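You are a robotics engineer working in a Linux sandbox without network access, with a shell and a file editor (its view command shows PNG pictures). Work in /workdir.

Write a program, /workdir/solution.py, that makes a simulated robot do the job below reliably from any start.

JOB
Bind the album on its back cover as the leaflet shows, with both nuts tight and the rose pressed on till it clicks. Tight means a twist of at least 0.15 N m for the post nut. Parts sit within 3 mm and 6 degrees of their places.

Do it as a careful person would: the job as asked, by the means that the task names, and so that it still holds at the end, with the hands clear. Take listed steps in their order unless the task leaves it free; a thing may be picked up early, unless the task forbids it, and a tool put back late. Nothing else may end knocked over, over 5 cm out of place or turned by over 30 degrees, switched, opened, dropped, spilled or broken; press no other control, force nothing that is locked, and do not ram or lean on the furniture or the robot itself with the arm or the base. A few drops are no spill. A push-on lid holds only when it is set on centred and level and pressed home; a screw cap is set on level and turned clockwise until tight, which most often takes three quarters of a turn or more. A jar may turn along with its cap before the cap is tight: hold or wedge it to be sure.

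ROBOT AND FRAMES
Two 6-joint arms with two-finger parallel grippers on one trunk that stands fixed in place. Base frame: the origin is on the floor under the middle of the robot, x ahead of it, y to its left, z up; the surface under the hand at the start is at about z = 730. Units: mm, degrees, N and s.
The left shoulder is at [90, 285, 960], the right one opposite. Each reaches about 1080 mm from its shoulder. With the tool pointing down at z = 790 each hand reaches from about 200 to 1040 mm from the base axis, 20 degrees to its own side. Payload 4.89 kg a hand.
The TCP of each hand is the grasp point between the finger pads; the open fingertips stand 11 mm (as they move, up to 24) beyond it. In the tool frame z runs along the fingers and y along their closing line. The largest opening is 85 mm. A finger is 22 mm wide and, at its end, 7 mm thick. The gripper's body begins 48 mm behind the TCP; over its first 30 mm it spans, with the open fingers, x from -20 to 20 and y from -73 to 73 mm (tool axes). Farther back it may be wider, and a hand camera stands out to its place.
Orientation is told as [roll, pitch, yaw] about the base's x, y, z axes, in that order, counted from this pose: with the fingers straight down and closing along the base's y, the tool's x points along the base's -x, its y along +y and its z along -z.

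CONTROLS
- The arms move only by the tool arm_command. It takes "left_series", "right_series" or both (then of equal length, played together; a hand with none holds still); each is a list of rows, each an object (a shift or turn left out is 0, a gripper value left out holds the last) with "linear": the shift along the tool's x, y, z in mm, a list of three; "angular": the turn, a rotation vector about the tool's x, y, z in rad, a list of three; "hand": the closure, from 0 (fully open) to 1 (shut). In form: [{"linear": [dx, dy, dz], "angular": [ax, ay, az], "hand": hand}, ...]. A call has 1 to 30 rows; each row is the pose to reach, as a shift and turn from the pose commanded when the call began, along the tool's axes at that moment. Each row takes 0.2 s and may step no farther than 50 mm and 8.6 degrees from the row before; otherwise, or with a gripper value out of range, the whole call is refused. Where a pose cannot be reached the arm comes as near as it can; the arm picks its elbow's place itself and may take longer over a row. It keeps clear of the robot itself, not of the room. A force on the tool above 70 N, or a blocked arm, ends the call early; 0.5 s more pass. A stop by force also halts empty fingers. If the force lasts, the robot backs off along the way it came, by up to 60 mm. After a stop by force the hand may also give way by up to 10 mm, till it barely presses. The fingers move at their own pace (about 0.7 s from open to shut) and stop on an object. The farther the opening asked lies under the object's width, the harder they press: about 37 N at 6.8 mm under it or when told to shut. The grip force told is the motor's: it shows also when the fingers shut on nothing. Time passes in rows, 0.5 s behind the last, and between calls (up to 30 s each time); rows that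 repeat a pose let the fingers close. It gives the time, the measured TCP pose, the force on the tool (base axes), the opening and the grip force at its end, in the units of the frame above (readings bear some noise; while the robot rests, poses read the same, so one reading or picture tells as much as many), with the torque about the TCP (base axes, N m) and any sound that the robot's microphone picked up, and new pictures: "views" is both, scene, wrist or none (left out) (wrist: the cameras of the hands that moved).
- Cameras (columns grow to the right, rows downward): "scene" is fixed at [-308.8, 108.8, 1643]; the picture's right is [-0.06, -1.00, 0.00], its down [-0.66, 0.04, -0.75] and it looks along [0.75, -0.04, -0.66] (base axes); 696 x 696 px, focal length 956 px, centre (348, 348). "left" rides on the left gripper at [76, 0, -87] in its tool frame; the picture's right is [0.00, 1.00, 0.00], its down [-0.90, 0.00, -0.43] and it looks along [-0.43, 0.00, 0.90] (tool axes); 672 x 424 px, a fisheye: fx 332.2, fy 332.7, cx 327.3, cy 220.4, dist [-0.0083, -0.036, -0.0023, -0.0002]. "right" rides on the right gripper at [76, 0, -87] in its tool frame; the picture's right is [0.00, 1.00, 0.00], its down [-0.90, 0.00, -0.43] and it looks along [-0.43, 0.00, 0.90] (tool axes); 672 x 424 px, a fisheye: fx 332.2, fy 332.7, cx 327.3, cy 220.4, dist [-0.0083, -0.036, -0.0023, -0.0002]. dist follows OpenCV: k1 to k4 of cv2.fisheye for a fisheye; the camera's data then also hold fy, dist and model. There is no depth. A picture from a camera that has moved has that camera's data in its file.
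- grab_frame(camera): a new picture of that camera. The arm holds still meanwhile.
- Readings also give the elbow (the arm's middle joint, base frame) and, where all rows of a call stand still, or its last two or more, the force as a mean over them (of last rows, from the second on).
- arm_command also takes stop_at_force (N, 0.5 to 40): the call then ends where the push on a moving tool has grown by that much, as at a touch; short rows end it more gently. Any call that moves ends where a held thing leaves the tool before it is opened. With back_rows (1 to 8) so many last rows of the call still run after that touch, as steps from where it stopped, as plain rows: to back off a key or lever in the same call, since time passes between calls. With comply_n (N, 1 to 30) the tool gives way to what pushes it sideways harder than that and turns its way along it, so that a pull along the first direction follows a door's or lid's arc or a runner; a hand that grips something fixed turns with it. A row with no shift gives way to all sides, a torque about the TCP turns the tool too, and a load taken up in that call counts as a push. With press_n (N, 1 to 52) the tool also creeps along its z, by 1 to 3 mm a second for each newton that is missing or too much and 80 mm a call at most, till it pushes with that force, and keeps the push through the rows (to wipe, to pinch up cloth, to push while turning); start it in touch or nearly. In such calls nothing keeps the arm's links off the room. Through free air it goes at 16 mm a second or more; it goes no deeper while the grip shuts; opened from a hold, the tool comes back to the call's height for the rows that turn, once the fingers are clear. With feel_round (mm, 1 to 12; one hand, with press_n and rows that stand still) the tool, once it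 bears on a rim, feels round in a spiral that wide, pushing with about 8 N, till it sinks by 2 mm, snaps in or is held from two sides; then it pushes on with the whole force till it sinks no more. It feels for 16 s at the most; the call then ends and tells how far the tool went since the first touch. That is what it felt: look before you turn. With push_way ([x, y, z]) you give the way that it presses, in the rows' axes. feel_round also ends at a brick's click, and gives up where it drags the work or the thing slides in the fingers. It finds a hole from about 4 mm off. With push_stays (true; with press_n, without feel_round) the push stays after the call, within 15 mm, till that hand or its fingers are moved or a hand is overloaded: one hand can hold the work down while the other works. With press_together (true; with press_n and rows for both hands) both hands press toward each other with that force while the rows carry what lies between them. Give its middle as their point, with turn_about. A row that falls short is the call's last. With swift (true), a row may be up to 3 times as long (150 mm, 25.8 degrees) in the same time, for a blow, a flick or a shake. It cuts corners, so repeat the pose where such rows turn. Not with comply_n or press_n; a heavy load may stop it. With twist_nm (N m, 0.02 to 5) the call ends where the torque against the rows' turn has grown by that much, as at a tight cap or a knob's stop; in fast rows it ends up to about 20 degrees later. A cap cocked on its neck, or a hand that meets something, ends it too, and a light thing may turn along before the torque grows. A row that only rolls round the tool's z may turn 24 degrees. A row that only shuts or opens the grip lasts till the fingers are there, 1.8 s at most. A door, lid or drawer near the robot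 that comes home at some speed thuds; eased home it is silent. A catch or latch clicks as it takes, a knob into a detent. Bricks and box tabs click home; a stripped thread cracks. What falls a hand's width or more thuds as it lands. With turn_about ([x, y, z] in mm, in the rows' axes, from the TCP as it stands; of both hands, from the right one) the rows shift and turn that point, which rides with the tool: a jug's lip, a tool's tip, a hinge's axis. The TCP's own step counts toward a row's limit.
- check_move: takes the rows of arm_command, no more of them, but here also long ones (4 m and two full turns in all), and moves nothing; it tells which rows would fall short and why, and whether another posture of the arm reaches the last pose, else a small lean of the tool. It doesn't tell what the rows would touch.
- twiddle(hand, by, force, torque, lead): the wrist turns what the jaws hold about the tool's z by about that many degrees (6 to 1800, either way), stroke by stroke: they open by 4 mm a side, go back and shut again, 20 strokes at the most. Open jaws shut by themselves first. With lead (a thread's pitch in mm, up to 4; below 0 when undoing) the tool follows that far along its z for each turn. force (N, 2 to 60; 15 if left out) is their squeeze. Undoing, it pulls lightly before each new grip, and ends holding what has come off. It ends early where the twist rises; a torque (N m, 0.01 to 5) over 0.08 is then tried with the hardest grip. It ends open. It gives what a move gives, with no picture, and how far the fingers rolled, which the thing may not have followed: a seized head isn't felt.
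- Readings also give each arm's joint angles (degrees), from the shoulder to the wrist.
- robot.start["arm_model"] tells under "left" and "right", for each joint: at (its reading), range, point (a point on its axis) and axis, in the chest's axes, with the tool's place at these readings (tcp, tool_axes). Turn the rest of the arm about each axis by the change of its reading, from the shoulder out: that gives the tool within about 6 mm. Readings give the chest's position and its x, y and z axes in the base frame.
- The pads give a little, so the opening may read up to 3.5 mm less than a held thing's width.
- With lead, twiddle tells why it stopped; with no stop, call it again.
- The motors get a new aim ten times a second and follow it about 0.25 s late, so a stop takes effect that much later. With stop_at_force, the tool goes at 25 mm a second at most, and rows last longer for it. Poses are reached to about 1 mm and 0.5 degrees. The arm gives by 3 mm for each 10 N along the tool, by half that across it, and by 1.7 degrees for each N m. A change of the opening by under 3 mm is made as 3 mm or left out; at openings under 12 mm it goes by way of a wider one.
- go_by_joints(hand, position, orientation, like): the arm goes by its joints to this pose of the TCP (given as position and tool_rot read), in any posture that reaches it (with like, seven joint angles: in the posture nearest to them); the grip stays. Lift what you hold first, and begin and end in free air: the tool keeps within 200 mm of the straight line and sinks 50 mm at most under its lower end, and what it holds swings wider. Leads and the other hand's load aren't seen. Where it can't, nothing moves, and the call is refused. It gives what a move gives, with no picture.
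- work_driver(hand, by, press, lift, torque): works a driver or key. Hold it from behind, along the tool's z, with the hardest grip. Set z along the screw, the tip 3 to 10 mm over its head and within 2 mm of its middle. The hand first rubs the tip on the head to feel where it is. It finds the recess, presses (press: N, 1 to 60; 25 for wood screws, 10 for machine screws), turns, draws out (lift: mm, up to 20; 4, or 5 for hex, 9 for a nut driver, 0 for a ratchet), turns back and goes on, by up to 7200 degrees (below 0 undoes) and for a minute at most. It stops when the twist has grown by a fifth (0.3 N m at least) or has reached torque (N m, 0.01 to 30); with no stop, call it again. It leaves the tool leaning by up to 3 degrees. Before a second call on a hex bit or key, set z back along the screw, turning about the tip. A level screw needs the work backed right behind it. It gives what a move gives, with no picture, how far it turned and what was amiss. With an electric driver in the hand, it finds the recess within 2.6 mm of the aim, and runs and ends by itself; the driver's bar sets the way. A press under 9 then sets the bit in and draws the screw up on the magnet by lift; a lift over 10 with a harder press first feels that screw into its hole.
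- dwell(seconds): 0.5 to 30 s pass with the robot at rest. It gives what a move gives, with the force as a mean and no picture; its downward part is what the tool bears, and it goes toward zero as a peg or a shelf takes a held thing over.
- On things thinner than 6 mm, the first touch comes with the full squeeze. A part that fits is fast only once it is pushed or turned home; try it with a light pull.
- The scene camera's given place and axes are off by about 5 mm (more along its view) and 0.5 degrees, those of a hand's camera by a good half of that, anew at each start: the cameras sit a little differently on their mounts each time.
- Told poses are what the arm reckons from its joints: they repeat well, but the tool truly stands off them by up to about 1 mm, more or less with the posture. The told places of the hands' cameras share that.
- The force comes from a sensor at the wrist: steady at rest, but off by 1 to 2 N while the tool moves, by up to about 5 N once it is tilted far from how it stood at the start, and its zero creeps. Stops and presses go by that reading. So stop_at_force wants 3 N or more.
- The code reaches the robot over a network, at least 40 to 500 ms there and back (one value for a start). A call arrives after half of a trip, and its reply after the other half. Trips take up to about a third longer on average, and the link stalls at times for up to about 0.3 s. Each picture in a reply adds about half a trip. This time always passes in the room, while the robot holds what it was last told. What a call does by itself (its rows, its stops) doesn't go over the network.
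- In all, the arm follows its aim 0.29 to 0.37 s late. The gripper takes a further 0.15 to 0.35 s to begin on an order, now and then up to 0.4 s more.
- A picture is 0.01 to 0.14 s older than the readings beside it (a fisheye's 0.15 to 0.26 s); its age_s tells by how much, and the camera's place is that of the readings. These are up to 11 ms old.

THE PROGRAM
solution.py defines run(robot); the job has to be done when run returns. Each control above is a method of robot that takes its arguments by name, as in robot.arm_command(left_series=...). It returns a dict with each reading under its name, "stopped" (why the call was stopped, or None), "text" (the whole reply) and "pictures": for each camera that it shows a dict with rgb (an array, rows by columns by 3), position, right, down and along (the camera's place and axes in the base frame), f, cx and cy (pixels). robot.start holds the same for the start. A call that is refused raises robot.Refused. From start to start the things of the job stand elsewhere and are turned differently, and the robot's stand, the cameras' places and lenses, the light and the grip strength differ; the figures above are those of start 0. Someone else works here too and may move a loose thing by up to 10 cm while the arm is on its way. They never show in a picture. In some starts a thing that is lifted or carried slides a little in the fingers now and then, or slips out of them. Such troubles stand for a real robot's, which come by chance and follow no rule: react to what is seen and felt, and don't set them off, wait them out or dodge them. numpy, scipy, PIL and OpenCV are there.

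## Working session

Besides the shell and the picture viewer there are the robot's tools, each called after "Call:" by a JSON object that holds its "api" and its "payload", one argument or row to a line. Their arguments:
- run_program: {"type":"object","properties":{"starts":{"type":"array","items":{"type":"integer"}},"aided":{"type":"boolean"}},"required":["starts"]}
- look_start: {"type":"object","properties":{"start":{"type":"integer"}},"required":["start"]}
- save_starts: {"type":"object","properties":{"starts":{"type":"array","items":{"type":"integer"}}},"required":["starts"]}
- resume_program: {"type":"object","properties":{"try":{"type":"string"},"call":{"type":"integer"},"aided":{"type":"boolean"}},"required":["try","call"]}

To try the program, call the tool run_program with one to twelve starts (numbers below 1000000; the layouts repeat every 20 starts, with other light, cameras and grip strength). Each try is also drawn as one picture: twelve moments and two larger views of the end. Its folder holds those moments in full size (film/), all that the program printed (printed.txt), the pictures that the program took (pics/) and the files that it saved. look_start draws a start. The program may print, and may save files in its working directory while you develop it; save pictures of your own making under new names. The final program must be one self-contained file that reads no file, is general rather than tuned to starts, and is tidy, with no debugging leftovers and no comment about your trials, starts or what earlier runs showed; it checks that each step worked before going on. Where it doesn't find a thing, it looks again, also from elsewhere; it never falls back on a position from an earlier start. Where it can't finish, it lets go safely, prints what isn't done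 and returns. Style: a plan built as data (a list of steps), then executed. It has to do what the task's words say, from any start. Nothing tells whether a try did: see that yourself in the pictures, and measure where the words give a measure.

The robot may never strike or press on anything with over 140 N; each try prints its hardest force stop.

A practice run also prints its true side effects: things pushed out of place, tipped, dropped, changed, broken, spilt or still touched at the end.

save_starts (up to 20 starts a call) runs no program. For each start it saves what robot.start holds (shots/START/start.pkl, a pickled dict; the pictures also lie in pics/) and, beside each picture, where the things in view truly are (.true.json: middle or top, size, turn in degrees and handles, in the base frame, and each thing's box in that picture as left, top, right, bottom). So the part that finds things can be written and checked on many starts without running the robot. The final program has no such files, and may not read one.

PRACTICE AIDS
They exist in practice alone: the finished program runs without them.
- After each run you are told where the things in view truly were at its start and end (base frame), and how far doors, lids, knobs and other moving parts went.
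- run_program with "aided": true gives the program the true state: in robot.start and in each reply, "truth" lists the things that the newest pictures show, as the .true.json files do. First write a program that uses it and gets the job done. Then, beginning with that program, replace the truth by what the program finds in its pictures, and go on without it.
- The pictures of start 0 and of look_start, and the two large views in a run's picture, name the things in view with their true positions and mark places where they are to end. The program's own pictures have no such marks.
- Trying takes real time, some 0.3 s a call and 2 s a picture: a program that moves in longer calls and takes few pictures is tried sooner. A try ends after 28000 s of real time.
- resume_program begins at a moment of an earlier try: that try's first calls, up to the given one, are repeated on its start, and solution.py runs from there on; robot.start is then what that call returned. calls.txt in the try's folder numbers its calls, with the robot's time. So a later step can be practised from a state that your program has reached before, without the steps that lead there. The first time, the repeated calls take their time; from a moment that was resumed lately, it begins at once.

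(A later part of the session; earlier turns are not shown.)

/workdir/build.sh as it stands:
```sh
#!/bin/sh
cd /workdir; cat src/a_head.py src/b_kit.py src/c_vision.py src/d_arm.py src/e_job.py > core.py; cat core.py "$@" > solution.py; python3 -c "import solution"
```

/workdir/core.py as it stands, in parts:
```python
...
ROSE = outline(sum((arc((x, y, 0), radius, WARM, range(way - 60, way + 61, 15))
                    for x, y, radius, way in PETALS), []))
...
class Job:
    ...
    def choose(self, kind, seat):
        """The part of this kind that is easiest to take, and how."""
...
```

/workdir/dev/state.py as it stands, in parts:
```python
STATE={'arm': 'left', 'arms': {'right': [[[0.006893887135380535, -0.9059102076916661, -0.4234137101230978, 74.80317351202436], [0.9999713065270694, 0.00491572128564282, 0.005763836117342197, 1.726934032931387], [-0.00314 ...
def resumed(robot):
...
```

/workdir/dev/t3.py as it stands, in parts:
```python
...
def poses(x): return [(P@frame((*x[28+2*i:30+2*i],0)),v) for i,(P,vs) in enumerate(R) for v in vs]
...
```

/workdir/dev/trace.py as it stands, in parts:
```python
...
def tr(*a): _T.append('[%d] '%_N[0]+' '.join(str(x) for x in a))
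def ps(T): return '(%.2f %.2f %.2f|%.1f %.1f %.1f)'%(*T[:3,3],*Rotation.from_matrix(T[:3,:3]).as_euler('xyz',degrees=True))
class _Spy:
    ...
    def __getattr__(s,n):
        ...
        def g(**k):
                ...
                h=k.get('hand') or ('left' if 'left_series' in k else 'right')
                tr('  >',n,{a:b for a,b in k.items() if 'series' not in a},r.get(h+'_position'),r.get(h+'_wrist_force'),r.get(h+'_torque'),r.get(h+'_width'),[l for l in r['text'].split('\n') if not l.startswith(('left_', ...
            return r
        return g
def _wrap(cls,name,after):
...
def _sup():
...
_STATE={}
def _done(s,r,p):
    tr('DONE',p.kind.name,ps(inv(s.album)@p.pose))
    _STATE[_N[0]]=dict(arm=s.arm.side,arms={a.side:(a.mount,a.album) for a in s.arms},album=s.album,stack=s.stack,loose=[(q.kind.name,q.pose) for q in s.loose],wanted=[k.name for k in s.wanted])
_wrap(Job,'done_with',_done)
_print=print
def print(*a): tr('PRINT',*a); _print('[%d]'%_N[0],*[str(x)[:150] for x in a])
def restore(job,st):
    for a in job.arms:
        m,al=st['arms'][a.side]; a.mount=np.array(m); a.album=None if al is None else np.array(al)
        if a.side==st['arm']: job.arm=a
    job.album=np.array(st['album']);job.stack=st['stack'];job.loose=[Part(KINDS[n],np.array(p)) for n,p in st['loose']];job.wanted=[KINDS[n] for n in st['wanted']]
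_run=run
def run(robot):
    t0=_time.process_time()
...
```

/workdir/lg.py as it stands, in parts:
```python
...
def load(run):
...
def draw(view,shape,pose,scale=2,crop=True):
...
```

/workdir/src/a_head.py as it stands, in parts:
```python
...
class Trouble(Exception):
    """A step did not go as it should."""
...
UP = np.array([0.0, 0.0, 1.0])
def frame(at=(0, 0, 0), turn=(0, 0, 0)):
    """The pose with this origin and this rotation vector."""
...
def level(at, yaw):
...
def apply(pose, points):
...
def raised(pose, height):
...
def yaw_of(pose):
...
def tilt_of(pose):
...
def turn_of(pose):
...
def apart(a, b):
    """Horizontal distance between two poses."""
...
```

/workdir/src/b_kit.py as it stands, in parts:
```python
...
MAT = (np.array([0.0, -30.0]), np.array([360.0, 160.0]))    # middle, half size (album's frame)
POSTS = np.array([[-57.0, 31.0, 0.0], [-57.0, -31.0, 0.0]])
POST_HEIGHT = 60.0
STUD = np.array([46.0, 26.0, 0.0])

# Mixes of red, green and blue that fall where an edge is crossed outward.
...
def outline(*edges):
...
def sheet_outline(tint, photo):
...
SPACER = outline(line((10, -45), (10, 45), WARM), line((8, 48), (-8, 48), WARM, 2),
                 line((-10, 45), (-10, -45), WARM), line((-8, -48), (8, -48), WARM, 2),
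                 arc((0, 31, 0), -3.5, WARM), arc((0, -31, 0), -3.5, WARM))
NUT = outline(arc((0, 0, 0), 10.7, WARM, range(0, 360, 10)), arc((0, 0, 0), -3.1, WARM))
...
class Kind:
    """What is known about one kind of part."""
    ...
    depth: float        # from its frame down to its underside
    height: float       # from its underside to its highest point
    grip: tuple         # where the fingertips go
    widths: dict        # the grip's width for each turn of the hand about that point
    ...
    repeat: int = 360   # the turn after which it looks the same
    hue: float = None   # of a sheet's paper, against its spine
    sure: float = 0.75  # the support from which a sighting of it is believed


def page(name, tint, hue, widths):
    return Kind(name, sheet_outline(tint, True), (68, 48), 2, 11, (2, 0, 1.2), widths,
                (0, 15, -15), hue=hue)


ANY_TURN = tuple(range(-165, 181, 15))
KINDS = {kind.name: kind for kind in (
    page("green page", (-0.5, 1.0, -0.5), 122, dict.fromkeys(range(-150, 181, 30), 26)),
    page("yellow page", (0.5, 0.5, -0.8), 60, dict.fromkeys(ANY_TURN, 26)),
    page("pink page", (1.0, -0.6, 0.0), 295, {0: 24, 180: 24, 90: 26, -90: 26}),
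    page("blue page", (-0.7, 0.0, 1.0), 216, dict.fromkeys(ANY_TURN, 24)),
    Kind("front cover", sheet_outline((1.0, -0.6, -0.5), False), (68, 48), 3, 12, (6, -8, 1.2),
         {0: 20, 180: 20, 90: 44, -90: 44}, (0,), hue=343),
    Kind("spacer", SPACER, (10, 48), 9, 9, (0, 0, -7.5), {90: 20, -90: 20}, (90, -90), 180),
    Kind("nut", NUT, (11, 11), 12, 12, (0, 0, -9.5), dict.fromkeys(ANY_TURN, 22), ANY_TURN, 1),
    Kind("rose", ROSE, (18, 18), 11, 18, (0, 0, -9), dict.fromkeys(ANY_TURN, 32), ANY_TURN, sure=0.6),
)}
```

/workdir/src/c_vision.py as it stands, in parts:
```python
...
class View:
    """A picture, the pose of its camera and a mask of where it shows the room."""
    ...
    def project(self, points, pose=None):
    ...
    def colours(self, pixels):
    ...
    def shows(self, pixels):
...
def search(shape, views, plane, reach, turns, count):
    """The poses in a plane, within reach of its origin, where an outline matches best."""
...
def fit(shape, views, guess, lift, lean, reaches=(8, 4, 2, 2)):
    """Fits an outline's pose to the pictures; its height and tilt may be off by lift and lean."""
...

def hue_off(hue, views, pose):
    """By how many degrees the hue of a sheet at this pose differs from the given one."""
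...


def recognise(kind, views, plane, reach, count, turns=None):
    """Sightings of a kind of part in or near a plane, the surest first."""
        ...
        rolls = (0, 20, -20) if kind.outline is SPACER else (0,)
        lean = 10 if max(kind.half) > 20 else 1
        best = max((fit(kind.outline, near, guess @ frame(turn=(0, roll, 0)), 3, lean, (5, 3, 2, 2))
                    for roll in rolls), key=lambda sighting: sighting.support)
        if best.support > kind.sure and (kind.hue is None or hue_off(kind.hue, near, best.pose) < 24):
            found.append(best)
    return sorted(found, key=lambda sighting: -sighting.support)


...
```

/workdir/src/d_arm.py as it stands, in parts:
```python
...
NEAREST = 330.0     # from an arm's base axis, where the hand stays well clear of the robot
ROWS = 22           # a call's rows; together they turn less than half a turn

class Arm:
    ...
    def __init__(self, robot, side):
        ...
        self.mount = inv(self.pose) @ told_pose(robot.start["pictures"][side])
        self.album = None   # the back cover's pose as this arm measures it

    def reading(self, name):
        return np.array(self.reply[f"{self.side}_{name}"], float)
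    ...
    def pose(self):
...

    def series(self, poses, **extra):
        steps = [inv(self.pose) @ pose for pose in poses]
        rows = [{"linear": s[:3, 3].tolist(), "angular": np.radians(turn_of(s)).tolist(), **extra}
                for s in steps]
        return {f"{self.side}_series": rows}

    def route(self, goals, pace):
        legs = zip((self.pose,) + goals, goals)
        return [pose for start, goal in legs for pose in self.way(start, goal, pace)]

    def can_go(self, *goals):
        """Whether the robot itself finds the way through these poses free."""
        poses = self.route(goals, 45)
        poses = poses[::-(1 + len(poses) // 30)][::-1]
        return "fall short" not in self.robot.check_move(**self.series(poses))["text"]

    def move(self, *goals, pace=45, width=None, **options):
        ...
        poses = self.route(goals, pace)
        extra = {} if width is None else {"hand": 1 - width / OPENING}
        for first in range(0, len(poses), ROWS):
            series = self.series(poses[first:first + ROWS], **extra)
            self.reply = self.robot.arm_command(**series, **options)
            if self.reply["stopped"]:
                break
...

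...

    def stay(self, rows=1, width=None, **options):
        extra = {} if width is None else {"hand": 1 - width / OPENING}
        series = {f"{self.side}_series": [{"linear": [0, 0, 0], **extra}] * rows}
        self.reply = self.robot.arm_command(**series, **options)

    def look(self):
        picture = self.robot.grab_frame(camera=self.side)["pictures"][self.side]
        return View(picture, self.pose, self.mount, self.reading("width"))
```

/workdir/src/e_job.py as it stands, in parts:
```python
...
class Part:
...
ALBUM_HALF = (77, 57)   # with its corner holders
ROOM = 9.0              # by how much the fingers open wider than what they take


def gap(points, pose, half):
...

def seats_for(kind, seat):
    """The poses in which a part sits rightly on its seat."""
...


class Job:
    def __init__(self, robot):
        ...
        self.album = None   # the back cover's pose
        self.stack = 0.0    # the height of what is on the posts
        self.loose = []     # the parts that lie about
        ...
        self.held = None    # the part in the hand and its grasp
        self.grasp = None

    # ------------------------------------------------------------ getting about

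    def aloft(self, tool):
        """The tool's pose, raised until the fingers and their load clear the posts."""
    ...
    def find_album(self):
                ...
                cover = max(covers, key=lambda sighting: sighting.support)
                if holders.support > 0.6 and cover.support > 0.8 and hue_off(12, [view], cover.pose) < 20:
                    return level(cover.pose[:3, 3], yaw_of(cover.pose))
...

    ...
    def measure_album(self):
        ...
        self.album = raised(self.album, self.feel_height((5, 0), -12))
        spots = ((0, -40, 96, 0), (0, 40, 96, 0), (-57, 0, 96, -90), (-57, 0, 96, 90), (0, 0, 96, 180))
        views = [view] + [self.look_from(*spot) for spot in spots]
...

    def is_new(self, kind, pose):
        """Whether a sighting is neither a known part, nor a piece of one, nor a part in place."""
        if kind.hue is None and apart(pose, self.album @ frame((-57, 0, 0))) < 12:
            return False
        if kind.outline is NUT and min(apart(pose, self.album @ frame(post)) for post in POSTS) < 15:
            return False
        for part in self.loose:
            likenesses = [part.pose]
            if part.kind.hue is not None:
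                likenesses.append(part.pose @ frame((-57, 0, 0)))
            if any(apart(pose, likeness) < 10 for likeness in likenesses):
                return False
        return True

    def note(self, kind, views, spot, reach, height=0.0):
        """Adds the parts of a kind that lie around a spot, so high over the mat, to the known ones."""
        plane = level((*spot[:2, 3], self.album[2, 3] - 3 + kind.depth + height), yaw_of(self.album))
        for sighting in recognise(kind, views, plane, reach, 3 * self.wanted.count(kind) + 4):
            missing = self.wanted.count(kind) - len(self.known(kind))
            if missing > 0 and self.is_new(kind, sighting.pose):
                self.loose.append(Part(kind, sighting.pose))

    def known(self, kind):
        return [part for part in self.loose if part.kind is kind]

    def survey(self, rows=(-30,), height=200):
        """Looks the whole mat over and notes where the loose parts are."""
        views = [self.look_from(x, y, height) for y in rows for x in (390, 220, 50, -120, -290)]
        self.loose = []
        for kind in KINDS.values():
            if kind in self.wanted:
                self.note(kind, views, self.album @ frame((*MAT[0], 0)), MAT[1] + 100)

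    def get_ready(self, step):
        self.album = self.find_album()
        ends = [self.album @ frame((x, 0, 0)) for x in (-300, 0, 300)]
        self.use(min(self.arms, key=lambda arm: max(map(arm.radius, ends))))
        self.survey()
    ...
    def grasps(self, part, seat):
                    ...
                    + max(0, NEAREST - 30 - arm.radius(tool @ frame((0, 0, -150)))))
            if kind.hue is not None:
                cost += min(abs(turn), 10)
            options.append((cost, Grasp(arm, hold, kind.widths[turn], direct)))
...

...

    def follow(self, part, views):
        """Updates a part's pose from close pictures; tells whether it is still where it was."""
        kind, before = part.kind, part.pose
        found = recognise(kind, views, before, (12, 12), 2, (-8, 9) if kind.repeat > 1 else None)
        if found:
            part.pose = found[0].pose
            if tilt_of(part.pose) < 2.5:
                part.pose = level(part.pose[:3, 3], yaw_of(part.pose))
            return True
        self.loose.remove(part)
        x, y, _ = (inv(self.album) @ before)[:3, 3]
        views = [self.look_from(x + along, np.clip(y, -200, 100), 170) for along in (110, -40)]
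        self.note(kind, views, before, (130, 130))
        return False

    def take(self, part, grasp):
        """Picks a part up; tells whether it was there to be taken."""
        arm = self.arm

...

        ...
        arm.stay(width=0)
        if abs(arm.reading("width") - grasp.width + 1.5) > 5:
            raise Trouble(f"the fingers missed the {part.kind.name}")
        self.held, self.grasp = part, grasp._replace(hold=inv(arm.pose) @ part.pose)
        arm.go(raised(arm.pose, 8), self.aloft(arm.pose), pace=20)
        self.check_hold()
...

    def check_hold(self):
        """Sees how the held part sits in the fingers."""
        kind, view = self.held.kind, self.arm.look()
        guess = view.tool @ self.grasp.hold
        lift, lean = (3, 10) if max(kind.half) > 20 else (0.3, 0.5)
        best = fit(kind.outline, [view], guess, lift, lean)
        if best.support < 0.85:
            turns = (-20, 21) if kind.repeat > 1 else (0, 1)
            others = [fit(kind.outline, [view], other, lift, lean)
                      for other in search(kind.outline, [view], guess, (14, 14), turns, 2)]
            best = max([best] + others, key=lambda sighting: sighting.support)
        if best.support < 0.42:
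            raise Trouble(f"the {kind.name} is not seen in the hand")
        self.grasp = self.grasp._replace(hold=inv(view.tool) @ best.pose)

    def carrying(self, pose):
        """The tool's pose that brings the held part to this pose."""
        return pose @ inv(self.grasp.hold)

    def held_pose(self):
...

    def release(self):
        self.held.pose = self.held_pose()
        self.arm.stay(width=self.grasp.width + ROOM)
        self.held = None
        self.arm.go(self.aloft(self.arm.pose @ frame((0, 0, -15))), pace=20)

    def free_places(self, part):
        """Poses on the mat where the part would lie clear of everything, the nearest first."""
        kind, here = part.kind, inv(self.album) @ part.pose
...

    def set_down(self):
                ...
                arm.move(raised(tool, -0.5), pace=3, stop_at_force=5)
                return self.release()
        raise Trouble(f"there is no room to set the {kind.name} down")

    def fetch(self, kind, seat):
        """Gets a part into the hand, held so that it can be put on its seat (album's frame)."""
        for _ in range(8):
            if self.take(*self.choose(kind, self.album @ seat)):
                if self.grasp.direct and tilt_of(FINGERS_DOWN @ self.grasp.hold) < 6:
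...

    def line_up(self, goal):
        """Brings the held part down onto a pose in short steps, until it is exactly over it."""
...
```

```bash
cd /workdir && python3 - <<'E'
import re
def sub(path,a,b,cnt=1):
    s=open(path).read(); assert s.count(a)>=1,(path,a); assert cnt!=1 or s.count(a)==1,(path,a,s.count(a)); open(path,'w').write(s.replace(a,b))
def between(path,a,b,new):
    s=open(path).read(); i=s.index(a); j=s.index(b,i) if b else len(s); open(path,'w').write(s[:i]+new+s[j:])
open('ed.py','w').write('''def sub(path,a,b,cnt=1):
    path='/workdir/'+path
    s=open(path).read(); assert s.count(a)>=1,(path,a); assert cnt!=1 or s.count(a)==1,(path,a,s.count(a)); open(path,'w').write(s.replace(a,b))
def between(path,a,b,new):
    path='/workdir/'+path
    s=open(path).read(); i=s.index(a); j=s.index(b,i) if b else len(s); open(path,'w').write(s[:i]+new+s[j:])
A,B,C,D,J,T='src/a_head.py','src/b_kit.py','src/c_vision.py','src/d_arm.py','src/e_job.py','dev/trace.py'
''')
from ed import *
# kit
sub(B,'''STUD = np.array([46.0, 26.0, 0.0])
''','''SPINE = (-57, 0)        # midway between the posts
PITCH = 1.0             # of the posts' thread
TIGHT = 0.22            # N m; the twist that the nuts are given
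STUD_HEIGHT = 5.0
''')
sub(B,"    hue: float = None   # of a sheet's paper, against its spine\n","")
between(B,'def page(','ANY_TURN =','''def page(name, tint, widths):
    return Kind(name, sheet_outline(tint, True), (68, 48), 2, (2, 0, 1.2), widths, (0, 15, -15))


''')
sub(B,"    height: float       # from its underside to its highest point\n","")
for a,b in ((', 122, ',', '),(', 60, dict',', dict'),(', 295, ',', '),(', 216, ',', '),(', hue=343',''),('3, 12, (6','3, (6'),('9, 9, (0','9, (0'),('12, 12, (0','12, (0'),('11, 18, (0','11, (0'),('ANY_TURN, 32','ANY_TURN, 31')): sub(B,a,b)
open(B,'a').write('''
# The colour of each sheet's paper, measured against its cream spine.
SHADES = {"back cover": (1, 0.75, 0.67), "front cover": (1, 0.43, 0.6), "green page": (0.6, 1, 0.63),
          "yellow page": (1, 1, 0.6), "pink page": (1, 0.77, 1), "blue page": (0.38, 0.65, 1)}
''')
# vision
between(C,'def hue_off','def recognise','''def sheet_at(pose, views):
    """The name of the sheet that has the colour seen at this pose."""
    paper, spine = (apply(pose, [(x, y, 0) for x in columns for y in range(-42, 43, 6)])
                    for columns in ((-36, -32, -28, -24), (-50, -47)))
    view = max(views, key=lambda v: sum(v.shows(v.project(spots)).mean() for spots in (paper, spine)))
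    paper, spine = (np.median(view.colours(view.project(spots[None]))[0], 0).clip(1)
                    for spots in (paper, spine))
    shade = paper / spine / (paper / spine).max()
    return min(SHADES, key=lambda name: norm((shade - SHADES[name]) * (1, 2, 1)))


''')
sub(C,'''        if best.support > kind.sure and (kind.hue is None or hue_off(kind.hue, near, best.pose) < 24):
''','''        if best.support > kind.sure and (kind.name not in SHADES or sheet_at(best.pose, near) == kind.name):
''')
# arm
sub(D,'''        self.album = None   # the back cover's pose as this arm measures it
''','''        self.album = None   # the back cover's pose as this arm measures it
        self.heard = ""     # the sounds picked up during its moves
''')
between(D,'    def series(','    def route(','''    def series(self, poses, **extra):
        rows, last = [], np.zeros(3)
        for step in inv(self.pose) @ np.array(poses):
            turn = turn_of(step)
            long_way = turn * (1 - 360 / max(norm(turn), 1e-9))
            last = turn if norm(turn - last) <= norm(long_way - last) else long_way
            rows.append({"linear": step[:3, 3].tolist(), "angular": np.radians(last).tolist(), **extra})
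        return {f"{self.side}_series": rows}

    def command(self, poses, width, **options):
        extra = {} if width is None else {"hand": 1 - width / OPENING}
        self.reply = self.robot.arm_command(**self.series(poses, **extra), **options)
        self.heard += str(self.reply.get("heard", ""))

''')
between(D,'''        extra = {} if width is None else {"hand": 1 - width / OPENING}
        for first''','            if self.reply["stopped"]','''        for first in range(0, len(poses), ROWS):
            self.command(poses[first:first + ROWS], width, **options)
''')
between(D,'    def stay(',None,'''    def stay(self, rows=1, width=None, **options):
        self.command([self.pose] * rows, width, **options)

    def ease(self):
        """Takes back the push that a press has left on the tool."""
        self.move(raised(self.pose, max(0, self.reading("wrist_force")[2]) * GIVE))

    def look(self):
        self.stay(views="wrist")
        return View(self.reply["pictures"][self.side], self.pose, self.mount, self.reading("width"))
''')
sub(D,"ROWS = 22 ","GIVE = 0.3          # mm by which the arm gives to each newton along the tool\nROWS = 22 ")
# job
sub(J,"hue_off(12, [view], cover.pose) < 20","sheet_at(cover.pose, [view]) == \"back cover\"")
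sub(J,'''                if holders.support > 0.6 and cover.support > 0.8 and sheet_at(cover.pose, [view]) == "back cover":''','''                if (holders.support > 0.6 and cover.support > 0.8
                        and sheet_at(cover.pose, [view]) == "back cover"):''')
sub(J,'''        self.stack = 0.0    # the height of what is on the posts''','''        self.stack = 1.0    # the height at which the next part comes to lie''')
sub(J,'''        self.grasp = None

''','''        self.grasp = None
        self.lost = None    # a part that has left the hand, at the pose where it did so
        self.nutted = []    # the spots of the posts that have their nut

''')
between(J,'    def is_new(','    def known(','''    def is_new(self, kind, pose):
        """Whether a sighting is neither a known part, nor a piece of one, nor a part in place."""
        likenesses = [part.pose for part in self.known(kind)]
        if kind.outline is SPACER:
            sheets = [self.album] + [part.pose for part in self.loose if part.kind.name in SHADES]
            likenesses += [sheet @ frame((*SPINE, 0)) for sheet in sheets]
        elif kind.name not in SHADES:
            likenesses += [part.pose for part in self.loose]
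            likenesses += [self.album @ frame((*spot, 0)) for spot in self.nutted]
        return all(apart(pose, likeness) > 10 for likeness in likenesses)

    def lying(self, kind, spot, height=0.0):
        """The plane of a part that lies at a spot, so high over the mat."""
        return level((*spot[:2, 3], self.album[2, 3] - 3 + kind.depth + height), yaw_of(self.album))

    def note(self, kind, views, plane, reach):
        """Adds the parts of a kind that lie in a plane to the known ones; tells the new ones."""
        new = []
        for sighting in recognise(kind, views, plane, reach, 3 * self.wanted.count(kind) + 4):
            if len(self.known(kind)) < self.wanted.count(kind) and self.is_new(kind, sighting.pose):
                new.append(Part(kind, sighting.pose))
                self.loose.append(new[-1])
        return new

    def look_for(self, part):
        """Looks around a part's last pose for it; it may lie or lean on other things."""
        kind, (x, y, _) = part.kind, (inv(self.album) @ part.pose)[:3, 3]
        views = [self.look_from(x + along, np.clip(y, -200, 100), 170) for along in (110, -40)]
        planes = [self.lying(kind, part.pose, height) for height in (0, 11, self.stack + 3, POST_HEIGHT + 3)]
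        planes += [self.lying(kind, part.pose, height) @ level((0, 0, 0), way) @ frame(turn=(0, tilt, 0))
                   for height, tilt in ((15, 20), (40, 20), (35, 45)) for way in range(0, 360, 45)]
        for plane in planes:
            for found in self.note(kind, views, plane, (130, 130)):
                return found
        return None

''')
sub(J,"self.note(kind, views, self.album @ frame((*MAT[0], 0)), MAT[1] + 100)","self.note(kind, views, self.lying(kind, self.album @ frame((*MAT[0], 0))), MAT[1] + 100)")
sub(J,"            if kind.hue is not None:\n                cost","            if kind.name in SHADES:\n                cost")
between(J,'    def follow(','    def take(','''    def follow(self, part, views):
        """Updates a part's pose from close pictures; tells whether it is still where it was."""
        kind = part.kind
        found = recognise(kind, views, part.pose, (12, 12), 2, (-8, 9) if kind.repeat > 1 else None)
        if not found:
            self.loose.remove(part)
            self.look_for(part)
            return False
        part.pose = found[0].pose
        if tilt_of(part.pose) < 2.5:
            part.pose = level(part.pose[:3, 3], yaw_of(part.pose))
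            above_mat = part.pose[2, 3] - self.lying(kind, part.pose)[2, 3]
            if kind.small and -2.5 < above_mat < 4.5:
                part.pose = fit(kind.outline, views[-1:], raised(part.pose, -above_mat), 0.02, 0.02).pose
        return True

''')
sub(J,'''        self.held, self.grasp = part, grasp._replace(hold=inv(arm.pose) @ part.pose)
''','''        self.loose.remove(part)
        self.held, self.grasp = part, grasp._replace(hold=inv(arm.pose) @ part.pose)
''')
sub(J,'''        if abs(arm.reading("width") - grasp.width + 1.5) > 5:
            raise Trouble(f"the fingers missed''','''        if not is_gripping(grasp):
            raise Trouble(f"the fingers missed''')
sub(J,'''def seats_for(''','''def is_gripping(grasp):
    return abs(grasp.arm.reading("width") - grasp.width + 1.5) < 5


def seats_for(''')
between(J,'    def check_hold(','    def carrying(','''    def check_hold(self):
        """Sees how the held part sits in the fingers, where it may have slid or tipped."""
        kind, view = self.held.kind, self.arm.look()
        if not is_gripping(self.grasp):
            raise Trouble(f"the {kind.name} has left the hand")
        lift, lean = (0.1, 0.3) if kind.small else (3, 10)
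        best = fit(kind.outline, [view], self.held_pose(), lift, lean)
        for tip in (0, 10, -10, 20, -20):
            if best.support > (0.6 if tip else 0.85):
                break
            plane = view.tool @ frame((0, 0, 20), (0, tip, 0)) @ frame((0, 0, -20)) @ self.grasp.hold
            for guess in search(kind.outline, [view], plane, (14, 14), kind.turns(20), 2):
                other = fit(kind.outline, [view], guess, lift, lean)
                best = other if other.support > best.support + 0.05 else best
        if best.support < 0.42:
            raise Trouble(f"the {kind.name} is not seen in the hand")
        self.grasp = self.grasp._replace(hold=inv(view.tool) @ best.pose)

''')
sub(J,"(-8, 9) if kind.repeat > 1 else None","kind.turns(8)")
sub(B,'''is believed

''','''is believed

    @property
    def small(self):
        """Too small for a picture to tell its height and tilt well."""
        return max(self.half) < 20

    def turns(self, reach):
        """The range of turns worth trying when its own is known to within reach."""
        return (-reach, reach + 1) if self.repeat > 1 else (0, 1)

''')
sub(C,"lean = 10 if max(kind.half) > 20 else 1","lean = 1 if kind.small else 10")
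between(J,'    def release(','    def free_places(','''    def release(self):
        self.held = None
        self.arm.stay(width=self.grasp.width + ROOM)

    def withdraw(self):
        self.arm.go(self.aloft(self.arm.pose @ frame((0, 0, -15))), pace=20)

''')
sub(J,'''                return self.release()
''','''                self.loose.append(Part(kind, self.held_pose()))
                self.release()
                return self.withdraw()
''')
between(J,'    def line_up(',None,'''    def bring(self, step, height):
        """Carries a step's part to a pose so high over its seat; tells the seat."""
        kind = KINDS[step.part]
        place = frame((*step.spot, self.stack + kind.depth))
        self.fetch(kind, place)
        seat = min(seats_for(kind, self.album @ place),
                   key=lambda pose: abs(self.arm.posture(self.carrying(pose))[1]))
        self.travel(self.carrying(raised(seat, height)), pace=30)
        return seat

    def line_up(self, goal):
        """Brings the held part down onto a pose in short hops, until it is exactly over it."""
        self.check_hold()
        marks = self.held.kind.outline.points
        for _ in range(4):
            self.arm.go(self.carrying(raised(goal, 4)), self.carrying(goal), pace=2.5)
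            if norm((apply(self.held_pose(), marks) - apply(goal, marks))[:, :2], axis=1).mean() < 0.35:
                return

    def enter(self, entry, depth, is_in):
        """Sets the held part over the top of its posts or stud, feeling for it if need be."""
        arm = self.arm
        for _ in range(4):
            self.line_up(raised(entry, 2))
            arm.move(self.carrying(raised(entry, -depth)), pace=2, stop_at_force=5)
            self.check_hold()
            if self.held.kind.small and not is_in():
                arm.stay(rows=3, press_n=8, feel_round=3)
                arm.ease()
                self.check_hold()
            if is_in():
                return
            arm.go(raised(arm.pose, 12), pace=6)
        raise Trouble(f"the {self.held.kind.name} does not go on")

    def holes(self, kind, pose):
        """Where the holes of a sheet or spacer are, measured from the tops of their posts."""
        own = POSTS if kind.name in SHADES else POSTS * (0, 1, 0)
        holes = apply(inv(self.album) @ pose, own - kind.depth * UP)
        return holes[np.argsort(-holes[:, 1])] - POSTS - POST_HEIGHT * UP

    def is_threaded(self):
        holes = self.holes(self.held.kind, self.held_pose())
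        return holes[:, 2].max() < -5 and norm(holes[:, :2], axis=1).max() < 3

    def slide_down(self, seat):
        """Lowers the held part along the posts, centring it anew wherever it rubs."""
        for _ in range(6):
            self.arm.move(self.carrying(raised(seat, -1)), pace=4, stop_at_force=7)
            self.check_hold()
            left = self.held_pose()[2, 3] - seat[2, 3]
            if left < 1.5 and self.is_threaded():
                return
            self.arm.move(self.carrying(raised(seat, left + 3)))
        raise Trouble(f"the {self.held.kind.name} sticks on the posts")

    def fell_into_place(self, step):
        """Finds a lost sheet or spacer; if it dropped over the posts, pushes it home."""
        part, self.lost = self.lost, None
        kind, found = part.kind, self.look_for(part)
        if norm(self.holes(kind, (found or part).pose)[:, :2], axis=1).max() > (3 if found else 15):
            return False
        if found:
            self.loose.remove(found)
        seat = self.album @ frame((*step.spot, self.stack + kind.depth))
        left = self.feel_height(SPINE, self.stack - 8) - self.stack - kind.depth
        if kind.outline is SPACER:
            if left > 3:
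                self.loose.append(Part(kind, raised(seat, left)))
            return abs(left) <= 3
        view = self.look_from(0, 0, self.stack + 130)
        if left < 3 and recognise(kind, [view], seat, (3, 3), 1, kind.turns(3)):
            return True
        self.look_for(part)
        return False

    def thread(self, step):
        """Puts a sheet or a spacer over both posts and down onto the stack."""
        kind = KINDS[step.part]
        if not (self.lost and self.fell_into_place(step)):
            seat = self.bring(step, POST_HEIGHT - self.stack + 7)
            self.enter(raised(seat, POST_HEIGHT - self.stack), 8, self.is_threaded)
            self.slide_down(seat)
            self.release()
        self.stack += kind.depth + 0.1

    def set_nut(self, step):
        """Sets a nut over the plain tip of its post, where the thread begins."""
        seat = self.bring(step, POST_HEIGHT - self.stack + 7)
        entry = raised(seat, POST_HEIGHT - self.stack)
        self.enter(entry, 8, lambda: self.held_pose()[2, 3] < entry[2, 3] - 2.5)
        self.release()
        self.nutted.append(step.spot)

    def nut_height(self, seat):
        """How high a nut is seen to sit on its post, over its seat."""
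        view = self.arm.look()
        found = recognise(KINDS["nut"], [view], raised(seat, 3), (6, 6), 2)
        best = max((fit(NUT, [view], raised(seat, height), 0.02, 0.02) for height in (0, 3, 6)),
                   key=lambda sighting: sighting.support)
        ray = best.pose[:3, 3] - view.pose[:3, 3]
        share = (seat[:2, 3] - view.pose[:2, 3]) @ ray[:2] / (ray[:2] @ ray[:2])
        middle = frame(view.pose[:3, 3] + share * ray)
        if best.support < 0.4 or apart(middle, seat) > 3:
            raise Trouble("the nut is not seen on its post")
        return middle[2, 3] - seat[2, 3]

    def tighten(self, step):
        """Runs a nut down its post until it bears on the cover with the full twist."""
        arm, kind = self.arm, KINDS["nut"]
        seat = self.album @ frame((*step.spot, self.stack + kind.depth))
        tool = arm.wrist(apply(seat, np.add(kind.grip, TIP * UP)), -UP)[1]
        self.travel(raised(tool, 25), width=kind.widths[0] + ROOM)
        for _ in range(8):
            arm.go(raised(tool, np.clip(self.nut_height(seat) - 1, 0, 7)), pace=8)
            arm.reply = self.robot.twiddle(hand=arm.side, by=900, lead=PITCH, torque=TIGHT)
            stopped = arm.reply["stopped"]
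            arm.go(raised(arm.pose, 20), raised(tool, 25), width=kind.widths[0] + ROOM)
            if stopped and "torque asked" in stopped and self.nut_height(seat) < 2.5:
                return
        raise Trouble("the nut does not come tight")

    def press_rose(self, step):
        """Sets the rose on its stud and presses, a little harder each time, until it clicks."""
        seat = self.bring(step, STUD_HEIGHT + 9)
        arm = self.arm
        arm.heard = ""

        def clicked():
            return "snap" in arm.heard or "click" in arm.heard

        self.enter(raised(seat, STUD_HEIGHT), 6,
                   lambda: clicked() or self.held_pose()[2, 3] < seat[2, 3] + 2.5)
        for force in (10, 18, 27, 37, 48):
            if not clicked():
                arm.stay(rows=10, press_n=force)
                arm.ease()
        if not clicked():
            raise Trouble("the rose does not click")
        self.release()

    # ------------------------------------------------------------ working through the plan

    def free_hand(self):
        """Leaves the hand at work empty and clear of the table."""
        arm = self.arm
        if self.held and is_gripping(self.grasp):
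            self.set_down()
        elif self.held:
            self.lost, self.held = Part(self.held.kind, self.held_pose()), None
        if arm and arm.reading("grip_force") > 3:
            arm.stay(width=min(OPENING, arm.reading("width") + ROOM))
        if arm and self.aloft(arm.pose)[2, 3] > arm.pose[2, 3] + 2:
            self.withdraw()

    def stand_back(self, step):
        for arm in self.arms:
            self.park(arm)

    def carry_out(self, step):
        """Does a step, trying anew after each mishap; tells whether it is done."""
        for _ in range(ATTEMPTS):
            try:
                self.free_hand()
                step.action(self, step)
            except (Trouble, self.robot.Refused) as trouble:
                print(f"{step.name}: {trouble}")
                continue
            if step.part:
                self.wanted.remove(KINDS[step.part])
            return True
        return False


Step = namedtuple("Step", "name action spot part", defaults=(None, None))

PLAN = [
    Step("find the kit", Job.get_ready),
    Step("put on the green page", Job.thread, (0, 0), "green page"),
    Step("put on the first spacer", Job.thread, SPINE, "spacer"),
    Step("put on the yellow page", Job.thread, (0, 0), "yellow page"),
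    Step("put on the second spacer", Job.thread, SPINE, "spacer"),
    Step("put on the pink page", Job.thread, (0, 0), "pink page"),
    Step("put on the third spacer", Job.thread, SPINE, "spacer"),
    Step("put on the blue page", Job.thread, (0, 0), "blue page"),
    Step("put on the fourth spacer", Job.thread, SPINE, "spacer"),
    Step("put on the front cover", Job.thread, (0, 0), "front cover"),
    Step("set on the first nut", Job.set_nut, POSTS[0, :2], "nut"),
    Step("tighten the first nut", Job.tighten, POSTS[0, :2]),
    Step("set on the second nut", Job.set_nut, POSTS[1, :2], "nut"),
    Step("tighten the second nut", Job.tighten, POSTS[1, :2]),
    Step("press on the rose", Job.press_rose, (46, 26), "rose"),
]
LEAVE = Step("take the hands away", Job.stand_back)


def run(robot):
    job = Job(robot)
    for index, step in enumerate(PLAN):
        if not job.carry_out(step):
            print("Not done:", "; ".join(left.name for left in PLAN[index:]))
            break
    else:
        print("The album is bound.")
    if not job.carry_out(LEAVE):
        print("Not done:", LEAVE.name)
''')
sub(J,'''        found = recognise(KINDS["nut"], [view], raised(seat, 3), (6, 6), 2)\n''','')
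sub(J,'''        for _ in range(8):
            if self.take(''','''        if self.lost:
            part, self.lost = self.lost, None
            self.look_for(part)
        for _ in range(8):
            if self.take(''')
sub(J,"what they take\n","what they take\nATTEMPTS = 6\n")
sub(J,"(-57, 0, 96, -90), (-57, 0, 96, 90)","(*SPINE, 96, -90), (*SPINE, 96, 90)")
# trace
between(T,'def _done(',"_print=print",'''def _done(s,r,p):
    tr('DONE' if r else 'FAILED',p.name,'t',s.arm and s.arm.reply['clock'])
    _STATE[_N[0]]=_state(s,p,1)
def _state(s,p,done):
    return dict(arm=s.arm.side,arms={a.side:(a.mount,a.album) for a in s.arms},album=s.album,stack=s.stack,loose=[(q.kind.name,q.pose) for q in s.loose],wanted=[k.name for k in s.wanted],nutted=list(s.nutted),
      next=[q.name for q in PLAN+[LEAVE]].index(p.name)+done,held=s.held and (s.held.kind.name,s.held.pose),lost=s.lost and (s.lost.kind.name,s.lost.pose),grasp=s.grasp and tuple(s.grasp)[1:])
_CUR=[None]; _co=Job.carry_out
def _carry(s,p): _CUR[0]=p; return _co(s,p)
Job.carry_out=_carry
_wrap(Job,'carry_out',_done)
_wrap(Job,'nut_height',lambda s,r,*a:tr('  nut height %.2f'%r,_sup()))
_wrap(Job,'look_for',lambda s,r,p:tr('LOOKFOR',p.kind.name,ps(inv(s.album)@p.pose),'->',r and ps(inv(s.album)@r.pose)))
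''')
sub(T,"def print(*a): tr('PRINT',*a);","def print(*a):\n    if _JOB and _JOB[0].arm and _CUR[0] and _N[0] not in _STATE: _STATE[_N[0]]=_state(_JOB[0],_CUR[0],0)\n    tr('PRINT',*a);")
sub(T,"_run=run\n","""    job.nutted=st.get('nutted',[])
    for k in('held','lost'):
        if st.get(k): setattr(job,k,Part(KINDS[st[k][0]],np.array(st[k][1])))
    if st.get('grasp'): job.grasp=Grasp(job.arm,np.array(st['grasp'][0]),*st['grasp'][1:])
_run=run
""")
sub(T,"""[l for l in r['text'].split('\\n') if not""","""[l.replace("the force on the tool changed by as much as was asked; the commanded pose now lies on the row's line, as far along as the tool got",'touch') for l in r['text'].split('\\n') if not""")
E
cat > dev/go_on.py <<'E'
def experiment(robot):
    job=resumed(robot)
    for step in PLAN[STATE.get('next',10):globals().get('UPTO',99)]+[LEAVE]:
        if not job.carry_out(step): break
E
python3 mkstate.py runs/006_start0 309 0; echo "STATE['stack']=48.9" >> dev/state.py; ./build.sh dev/trace.py dev/state.py dev/go_on.py
```

```text
(no output)
```

Call:
{"api": "resume_program", "payload": {
  "try": "006_start0",
  "call": 309
}}

```text
start 0: the program ran to its end; ended at 1005 s after 105 calls; force stops 0; side effects: none; picture: runs/011_start0/film.png
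truly, at the start (base frame, mm): green album page middle [593.0, 335.0, 742.0], turned 79.0 degrees; spine spacer middle [665.0, 146.0, 740.0], turned 36.0 degrees; yellow album page middle [912.0, -226.0, 742.0], turned -49.0 degrees; spine spacer middle [878.0, 4.0, 740.0], turned -139.0 degrees; pink album page middle [1039.0, -155.0, 742.0], turned 137.0 degrees; spine spacer middle [594.0, 57.0, 740.0], turned -48.0 degrees; blue album page middle [523.0, 163.0, 742.0], turned -48.0 degrees; spine spacer middle [806.0, -156.0, 740.0], turned -39.0 degrees; front cover middle [662.0, -79.0, 742.0], turned -24.0 degrees; post nut middle [683.0, 247.0, 742.0], turned 51.0 degrees; post nut middle [404.0, 153.0, 742.0], turned -93.0 degrees; cover rose middle [795.0, -265.0, 745.0], turned 76.0 degrees; album project board middle [742.0, -7.0, 735.0], turned -45.0 degrees; back cover middle [764.0, 14.0, 767.0], turned -45.0 degrees
truly, at the end (base frame, mm): green album page middle [763.0, 15.0, 746.0], turned -45.0 degrees; spine spacer middle [722.0, 54.0, 747.0], turned 135.0 degrees; yellow album page middle [763.0, 15.0, 757.0], turned -45.0 degrees; spine spacer middle [723.0, 53.0, 781.0], turned 135.0 degrees; pink album page middle [763.0, 14.0, 768.0], turned -44.0 degrees; spine spacer middle [723.0, 54.0, 758.0], turned -45.0 degrees; blue album page middle [764.0, 15.0, 780.0], turned -44.0 degrees; spine spacer middle [724.0, 54.0, 770.0], turned -45.0 degrees; front cover middle [764.0, 14.0, 792.0], turned -45.0 degrees; post nut middle [701.0, 32.0, 795.0], turned -5.0 degrees; post nut middle [745.0, 76.0, 795.0], turned -136.0 degrees; cover rose middle [815.0, 0.0, 798.0], turned -44.0 degrees
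[389] press on the rose: the rose is not seen in the hand
```

```bash
cd /workdir && cat runs/011_start0/trace.txt | cut -c1-260
```

```text
[310] CHOOSE nut right direct (0.00 0.00 -14.50|0.0 0.0 -90.0)
[312]   follow True (403.31 153.25 748.90|0.0 0.0 -44.9) s1.00
[314]   follow True (403.40 153.59 748.90|0.0 0.0 -43.4) s1.00
[318]   hold (-0.39 0.28 -14.31|-0.2 0.3 -90.1) s1.00 w 21.5 F [ 0.  -0.3 -1.3] at (-352.71 -155.48 84.49|-0.2 0.4 1.4)
[320]   hold (-0.41 0.23 -14.32|-0.3 0.4 -90.1) s0.83 w 21.5 F [-0.3  0.   0.1] at (-57.05 30.87 79.77|0.2 -0.3 -15.0)
[321]   lined (-0.19 -0.19 -0.12|-0.0 0.4 -0.0)
[322]   > arm_command {'stop_at_force': 5} [745.1, 76.6, 821.9] [0.7, -0.7, 0.1] [0.13, 0.11, 0.0] 21.5 ['stopped in row 5 (right hand): touch']
[323]   hold (-0.39 0.24 -14.34|-0.5 0.4 -90.0) s0.86 w 21.5 F [ 0.7 -0.7  0.1] at (-57.10 30.89 67.66|-0.4 0.1 -15.0)
[324] DONE set on the first nut t 513.3
[327]   nut height 6.55 s0.95
[329]   > twiddle {'hand': 'right', 'by': 900, 'lead': 1.0, 'torque': 0.22} [745.0, 76.2, 820.1] [0.0, -0.7, 0.1] [0.09, 0.02, 0.01] 32.5 ['fingers rolled: 900.0', 'strokes: 7']
[331]   nut height 3.54 s0.80
[333]   > twiddle {'hand': 'right', 'by': 900, 'lead': 1.0, 'torque': 0.22} [744.7, 77.0, 816.2] [-0.3, -0.1, 0.1] [0.0, -0.03, 0.0] 32.5 ['fingers rolled: 900.0', 'strokes: 7']
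[335]   nut height 1.87 s0.71
[337]   > twiddle {'hand': 'right', 'by': 900, 'lead': 1.0, 'torque': 0.22} [744.8, 76.8, 815.6] [0.1, -0.8, -0.2] [0.1, 0.03, 0.02] 32.5 ['fingers rolled: 374.0', 'strokes: 5', 'stopped: the twist at the wrist rose to the torque asked for']
[339]   nut height -0.85 s0.71
[339] DONE tighten the first nut t 697.9
[341] CHOOSE nut left direct (0.00 0.00 -14.50|0.0 0.0 -45.0)
[343]   follow True (682.22 248.09 748.50|0.0 -0.0 -41.5) s1.00
[345]   follow True (682.53 247.98 748.50|0.0 -0.0 -41.7) s1.00
[349]   hold (-0.20 -0.12 -14.01|0.0 -0.2 -38.9) s0.88 w 21.5 F [ 0.4  0.  -1.9] at (-222.07 107.56 85.19|-0.2 0.0 9.2)
[351]   hold (-0.18 -0.10 -13.98|0.1 -0.3 -38.9) s0.95 w 21.5 F [ 0.1 -0.4 -0.8] at (-57.28 -31.40 79.32|-0.0 -0.5 -15.1)
[353]   lined (0.01 -0.11 0.12|-0.2 0.2 -0.1)
[354]   > arm_command {'stop_at_force': 5} [701.5, 33.5, 821.0] [0.0, -0.2, 0.6] [0.03, 0.01, 0.02] 21.5 ['stopped in row 6 (left hand): touch']
[355]   hold (-0.26 -0.11 -13.95|0.3 -0.6 -38.4) s0.95 w 21.5 F [ 0.   0.  -0.1] at (-57.38 -31.27 67.55|0.1 -0.0 -14.6)
[356] DONE set on the second nut t 729.8
[359]   nut height 6.31 s0.75
[361]   > twiddle {'hand': 'left', 'by': 900, 'lead': 1.0, 'torque': 0.22} [700.8, 34.0, 817.1] [0.5, -0.3, -0.9] [0.06, 0.06, 0.0] 32.5 ['fingers rolled: 900.0', 'strokes: 7']
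[363]   nut height 3.34 s0.75
[365]   > twiddle {'hand': 'left', 'by': 900, 'lead': 1.0, 'torque': 0.22} [701.7, 33.7, 814.3] [0.3, -0.5, -0.9] [0.08, 0.05, 0.01] 32.5 ['fingers rolled: 900.0', 'strokes: 7']
[367]   nut height 0.40 s0.70
[369]   > twiddle {'hand': 'left', 'by': 900, 'lead': 1.0, 'torque': 0.22} [701.3, 33.6, 813.9] [0.2, -0.5, -0.5] [0.08, 0.04, 0.02] 32.5 ['fingers rolled: 375.0', 'strokes: 5', 'stopped: the twist at the wrist rose to the torque asked for']
[371]   nut height -0.30 s0.59
[371] DONE tighten the second nut t 914.2
[373] CHOOSE rose right direct (0.00 0.00 -15.00|0.0 0.0 75.0)
[375]   follow True (795.53 -265.26 747.90|-0.0 -0.0 76.3) s0.79
[377]   follow True (795.63 -264.99 747.90|-0.0 -0.0 76.1) s0.77
[381]   hold (-0.28 0.87 -15.27|-0.3 0.1 75.0) s0.65 w 29.2 F [ 0.2  0.4 -0.6] at (218.96 -175.13 83.54|-0.3 -0.0 120.8)
[383]   hold (-2.79 1.93 -14.66|8.9 1.9 79.6) s0.63 w 29.2 F [0.2 0.3 0. ] at (45.55 28.24 74.04|8.9 1.8 4.8)
[384]   lined (0.15 0.12 0.09|-0.0 -0.0 0.1)
[385]   > arm_command {'stop_at_force': 5} [812.9, 1.2, 821.7] [1.9, 0.6, 0.8] [-0.06, 0.21, 0.0] 29.2 ['stopped in row 4 (right hand): touch']
[386]   hold (-2.97 1.86 -14.63|8.9 2.1 78.5) s0.40 w 29.2 F [1.6 0.6 0.3] at (46.18 26.44 66.99|0.1 -0.0 -1.0)
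[387]   > arm_command {'press_n': 8, 'feel_round': 3} [812.6, -5.0, 816.8] [0.5, 0.7, 0.3] [-0.11, 0.09, 0.02] 29.2 ['the right tool went since the first touch: [-0.3, -6.1, -4.9]', 'stopped in row 3 (right hand): it sank and bears again, or is held from two s
[389] PRINT press on the rose: the rose is not seen in the hand
[395] CHOOSE rose right direct (0.00 0.00 -15.00|0.0 0.0 75.0)
[397]   follow True (825.47 -248.69 747.90|-0.0 -0.0 73.1) s0.84
[399]   follow True (825.51 -248.55 747.90|-0.0 -0.0 73.5) s0.75
[403]   hold (-0.23 0.90 -14.36|-0.1 0.1 74.4) s0.61 w 29.5 F [ 0.3  0.1 -0.4] at (228.81 -141.98 84.94|-0.4 -0.1 117.6)
[405]   hold (-0.79 0.73 -14.35|-0.2 0.0 73.9) s0.62 w 29.2 F [0.7 0.2 0.1] at (45.56 26.88 73.75|-0.1 0.2 -0.5)
[407]   lined (0.11 0.32 0.05|-0.1 0.2 -0.0)
[408]   > arm_command {'stop_at_force': 5} [814.0, -0.1, 816.4] [0.9, 0.3, 2.2] [-0.05, 0.09, 0.03] 29.2 ['stopped in row 5 (right hand): touch']
[409]   hold (-0.70 0.79 -14.32|-0.6 0.1 75.8) s0.66 w 29.2 F [3.5 0.5 2.6] at (46.74 26.38 62.30|0.1 -0.3 1.9)
[410]   > arm_command {'press_n': 10} [814.3, 0.2, 815.2] [2.4, -0.1, 11.3] [-0.15, 0.16, 0.02] 29.2 ['heard: snap']
[412] DONE press on the rose t 998.2
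[414] DONE take the hands away t 1004.5
[414] cpu 3.604412813
```

```bash
cd /workdir && python3 - <<'E'
from lg import *
L={e['n']:e for e in load('011_start0')}
ims=[]
for n,P in ((375,level((795.53,-265.26,747.9),76.3)),(377,level((795.63,-264.99,747.9),76.1)),(381,None),(383,None),(405,None),(409,None)):
    e=L[n]; P=e['tool']@e['hold'] if P is None else P
    s=fit(ROSE,[e['view']],P,.1,.3); print(n,s.support)
    ims.append(draw(e['view'],ROSE,s.pose,3))
montage(ims,'v/a.png',3)
E
```

```text
375 0.7936507936507936
377 0.6984126984126984
381 0.6451612903225806
383 0.5806451612903226
405 0.625
409 0.65625
```

View /workdir/v/a.png

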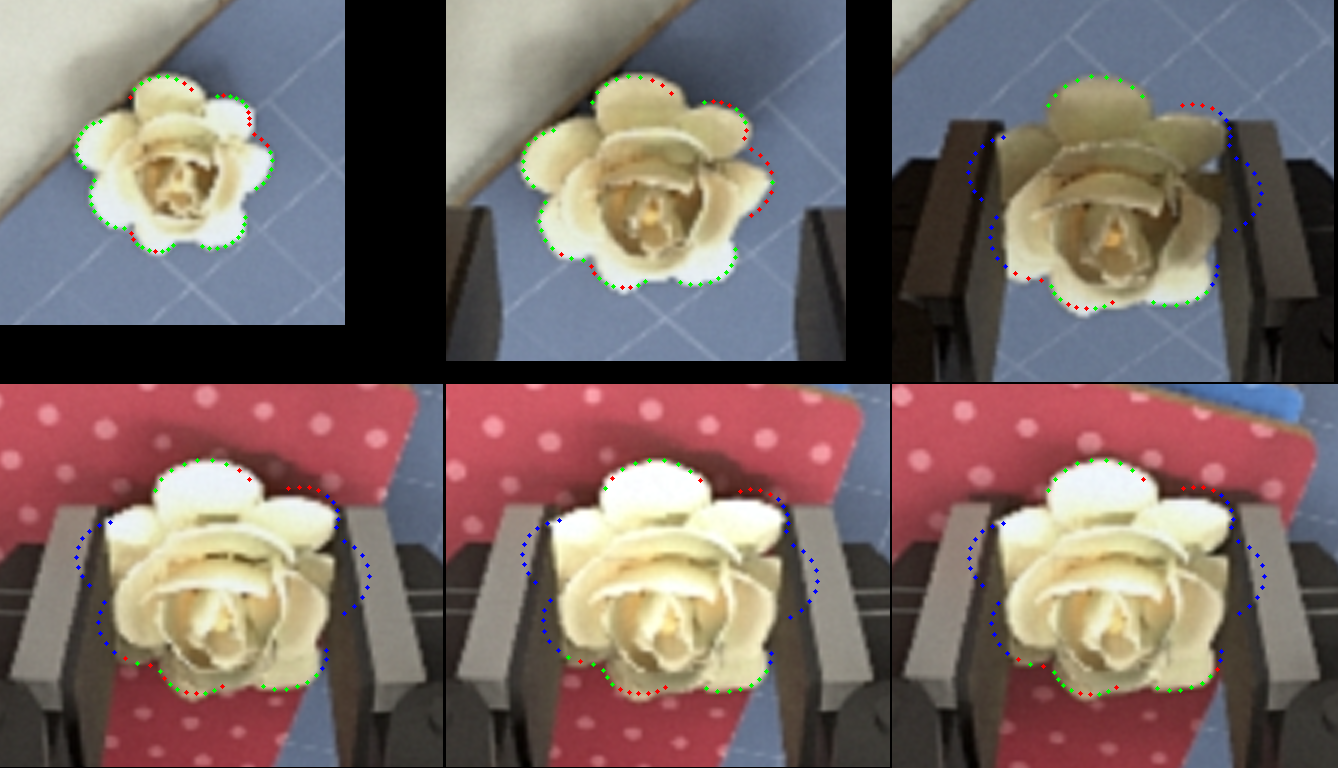

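```bash
cd /workdir && python3 mkstate.py runs/011_start0 371 0; cat > dev/e7.py <<'E'
def tru(robot,side,names):
    T=robot.grab_frame(camera=side)['truth']
    return [(t['centre'],t['yaw'],t['tilt']) for t in T if any(n in t['name'] for n in names)]
def experiment(robot):
    job=resumed(robot); arm=job.arm
    g=arm.wrist(apply(job.album,(-57,-31,job.stack+2.5+TIP)),-UP)[1]
    arm.go(g,pace=5); arm.stay(width=0)
    tr(tru(robot,arm.side,['nut']),arm.reading('torque'),arm.reading('tool_rot'))
    for k in range(8):
        arm.reply=robot.arm_command(**{arm.side+'_series':[{'angular':[0,0,np.radians(0.8)]}]*2})
        tr(k,arm.reading('tool_rot'),arm.reading('torque'),tru(robot,arm.side,['nut']))
        if abs(arm.reading('torque')[2])>0.4: break
    arm.stay(width=32); job.withdraw()
    kind=KINDS['rose']
    part,grasp=job.choose(kind,job.album@frame((46,26,60))); arm=job.arm
    job.travel(job.aloft(part.pose@inv(grasp.hold)@frame((0,0,-70))),width=60); job.follow(part,[arm.look()])
    T=arm.wrist(apply(part.pose,np.add(kind.grip,TIP*UP)),-UP)[1]
    for tw in (0,90,0,90):
        arm.go(raised(T,30)@frame(turn=(0,0,tw)),width=45); arm.go(T@frame(turn=(0,0,tw)),pace=5); arm.stay(width=0); arm.look(); tr('GRIP',ps(arm.pose),arm.reading('width'),tru(robot,arm.side,['rose'])); arm.stay(width=45)
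    for h,tws in ((6,range(-165,166,22)),(55,range(160,-161,-40))):
        for tw in tws:
            arm.go(raised(T,h)@frame(turn=(0,0,tw)),width=85); arm.look()
    for tw in range(-150,151,60):
        arm.go(raised(T,60)@frame(turn=(0,0,tw))@frame((-55,0,0)),width=85); arm.look()
    tr('END',tru(robot,arm.side,['rose']))
E
./build.sh dev/trace.py dev/state.py dev/e7.py
```

```text
(no output)
```

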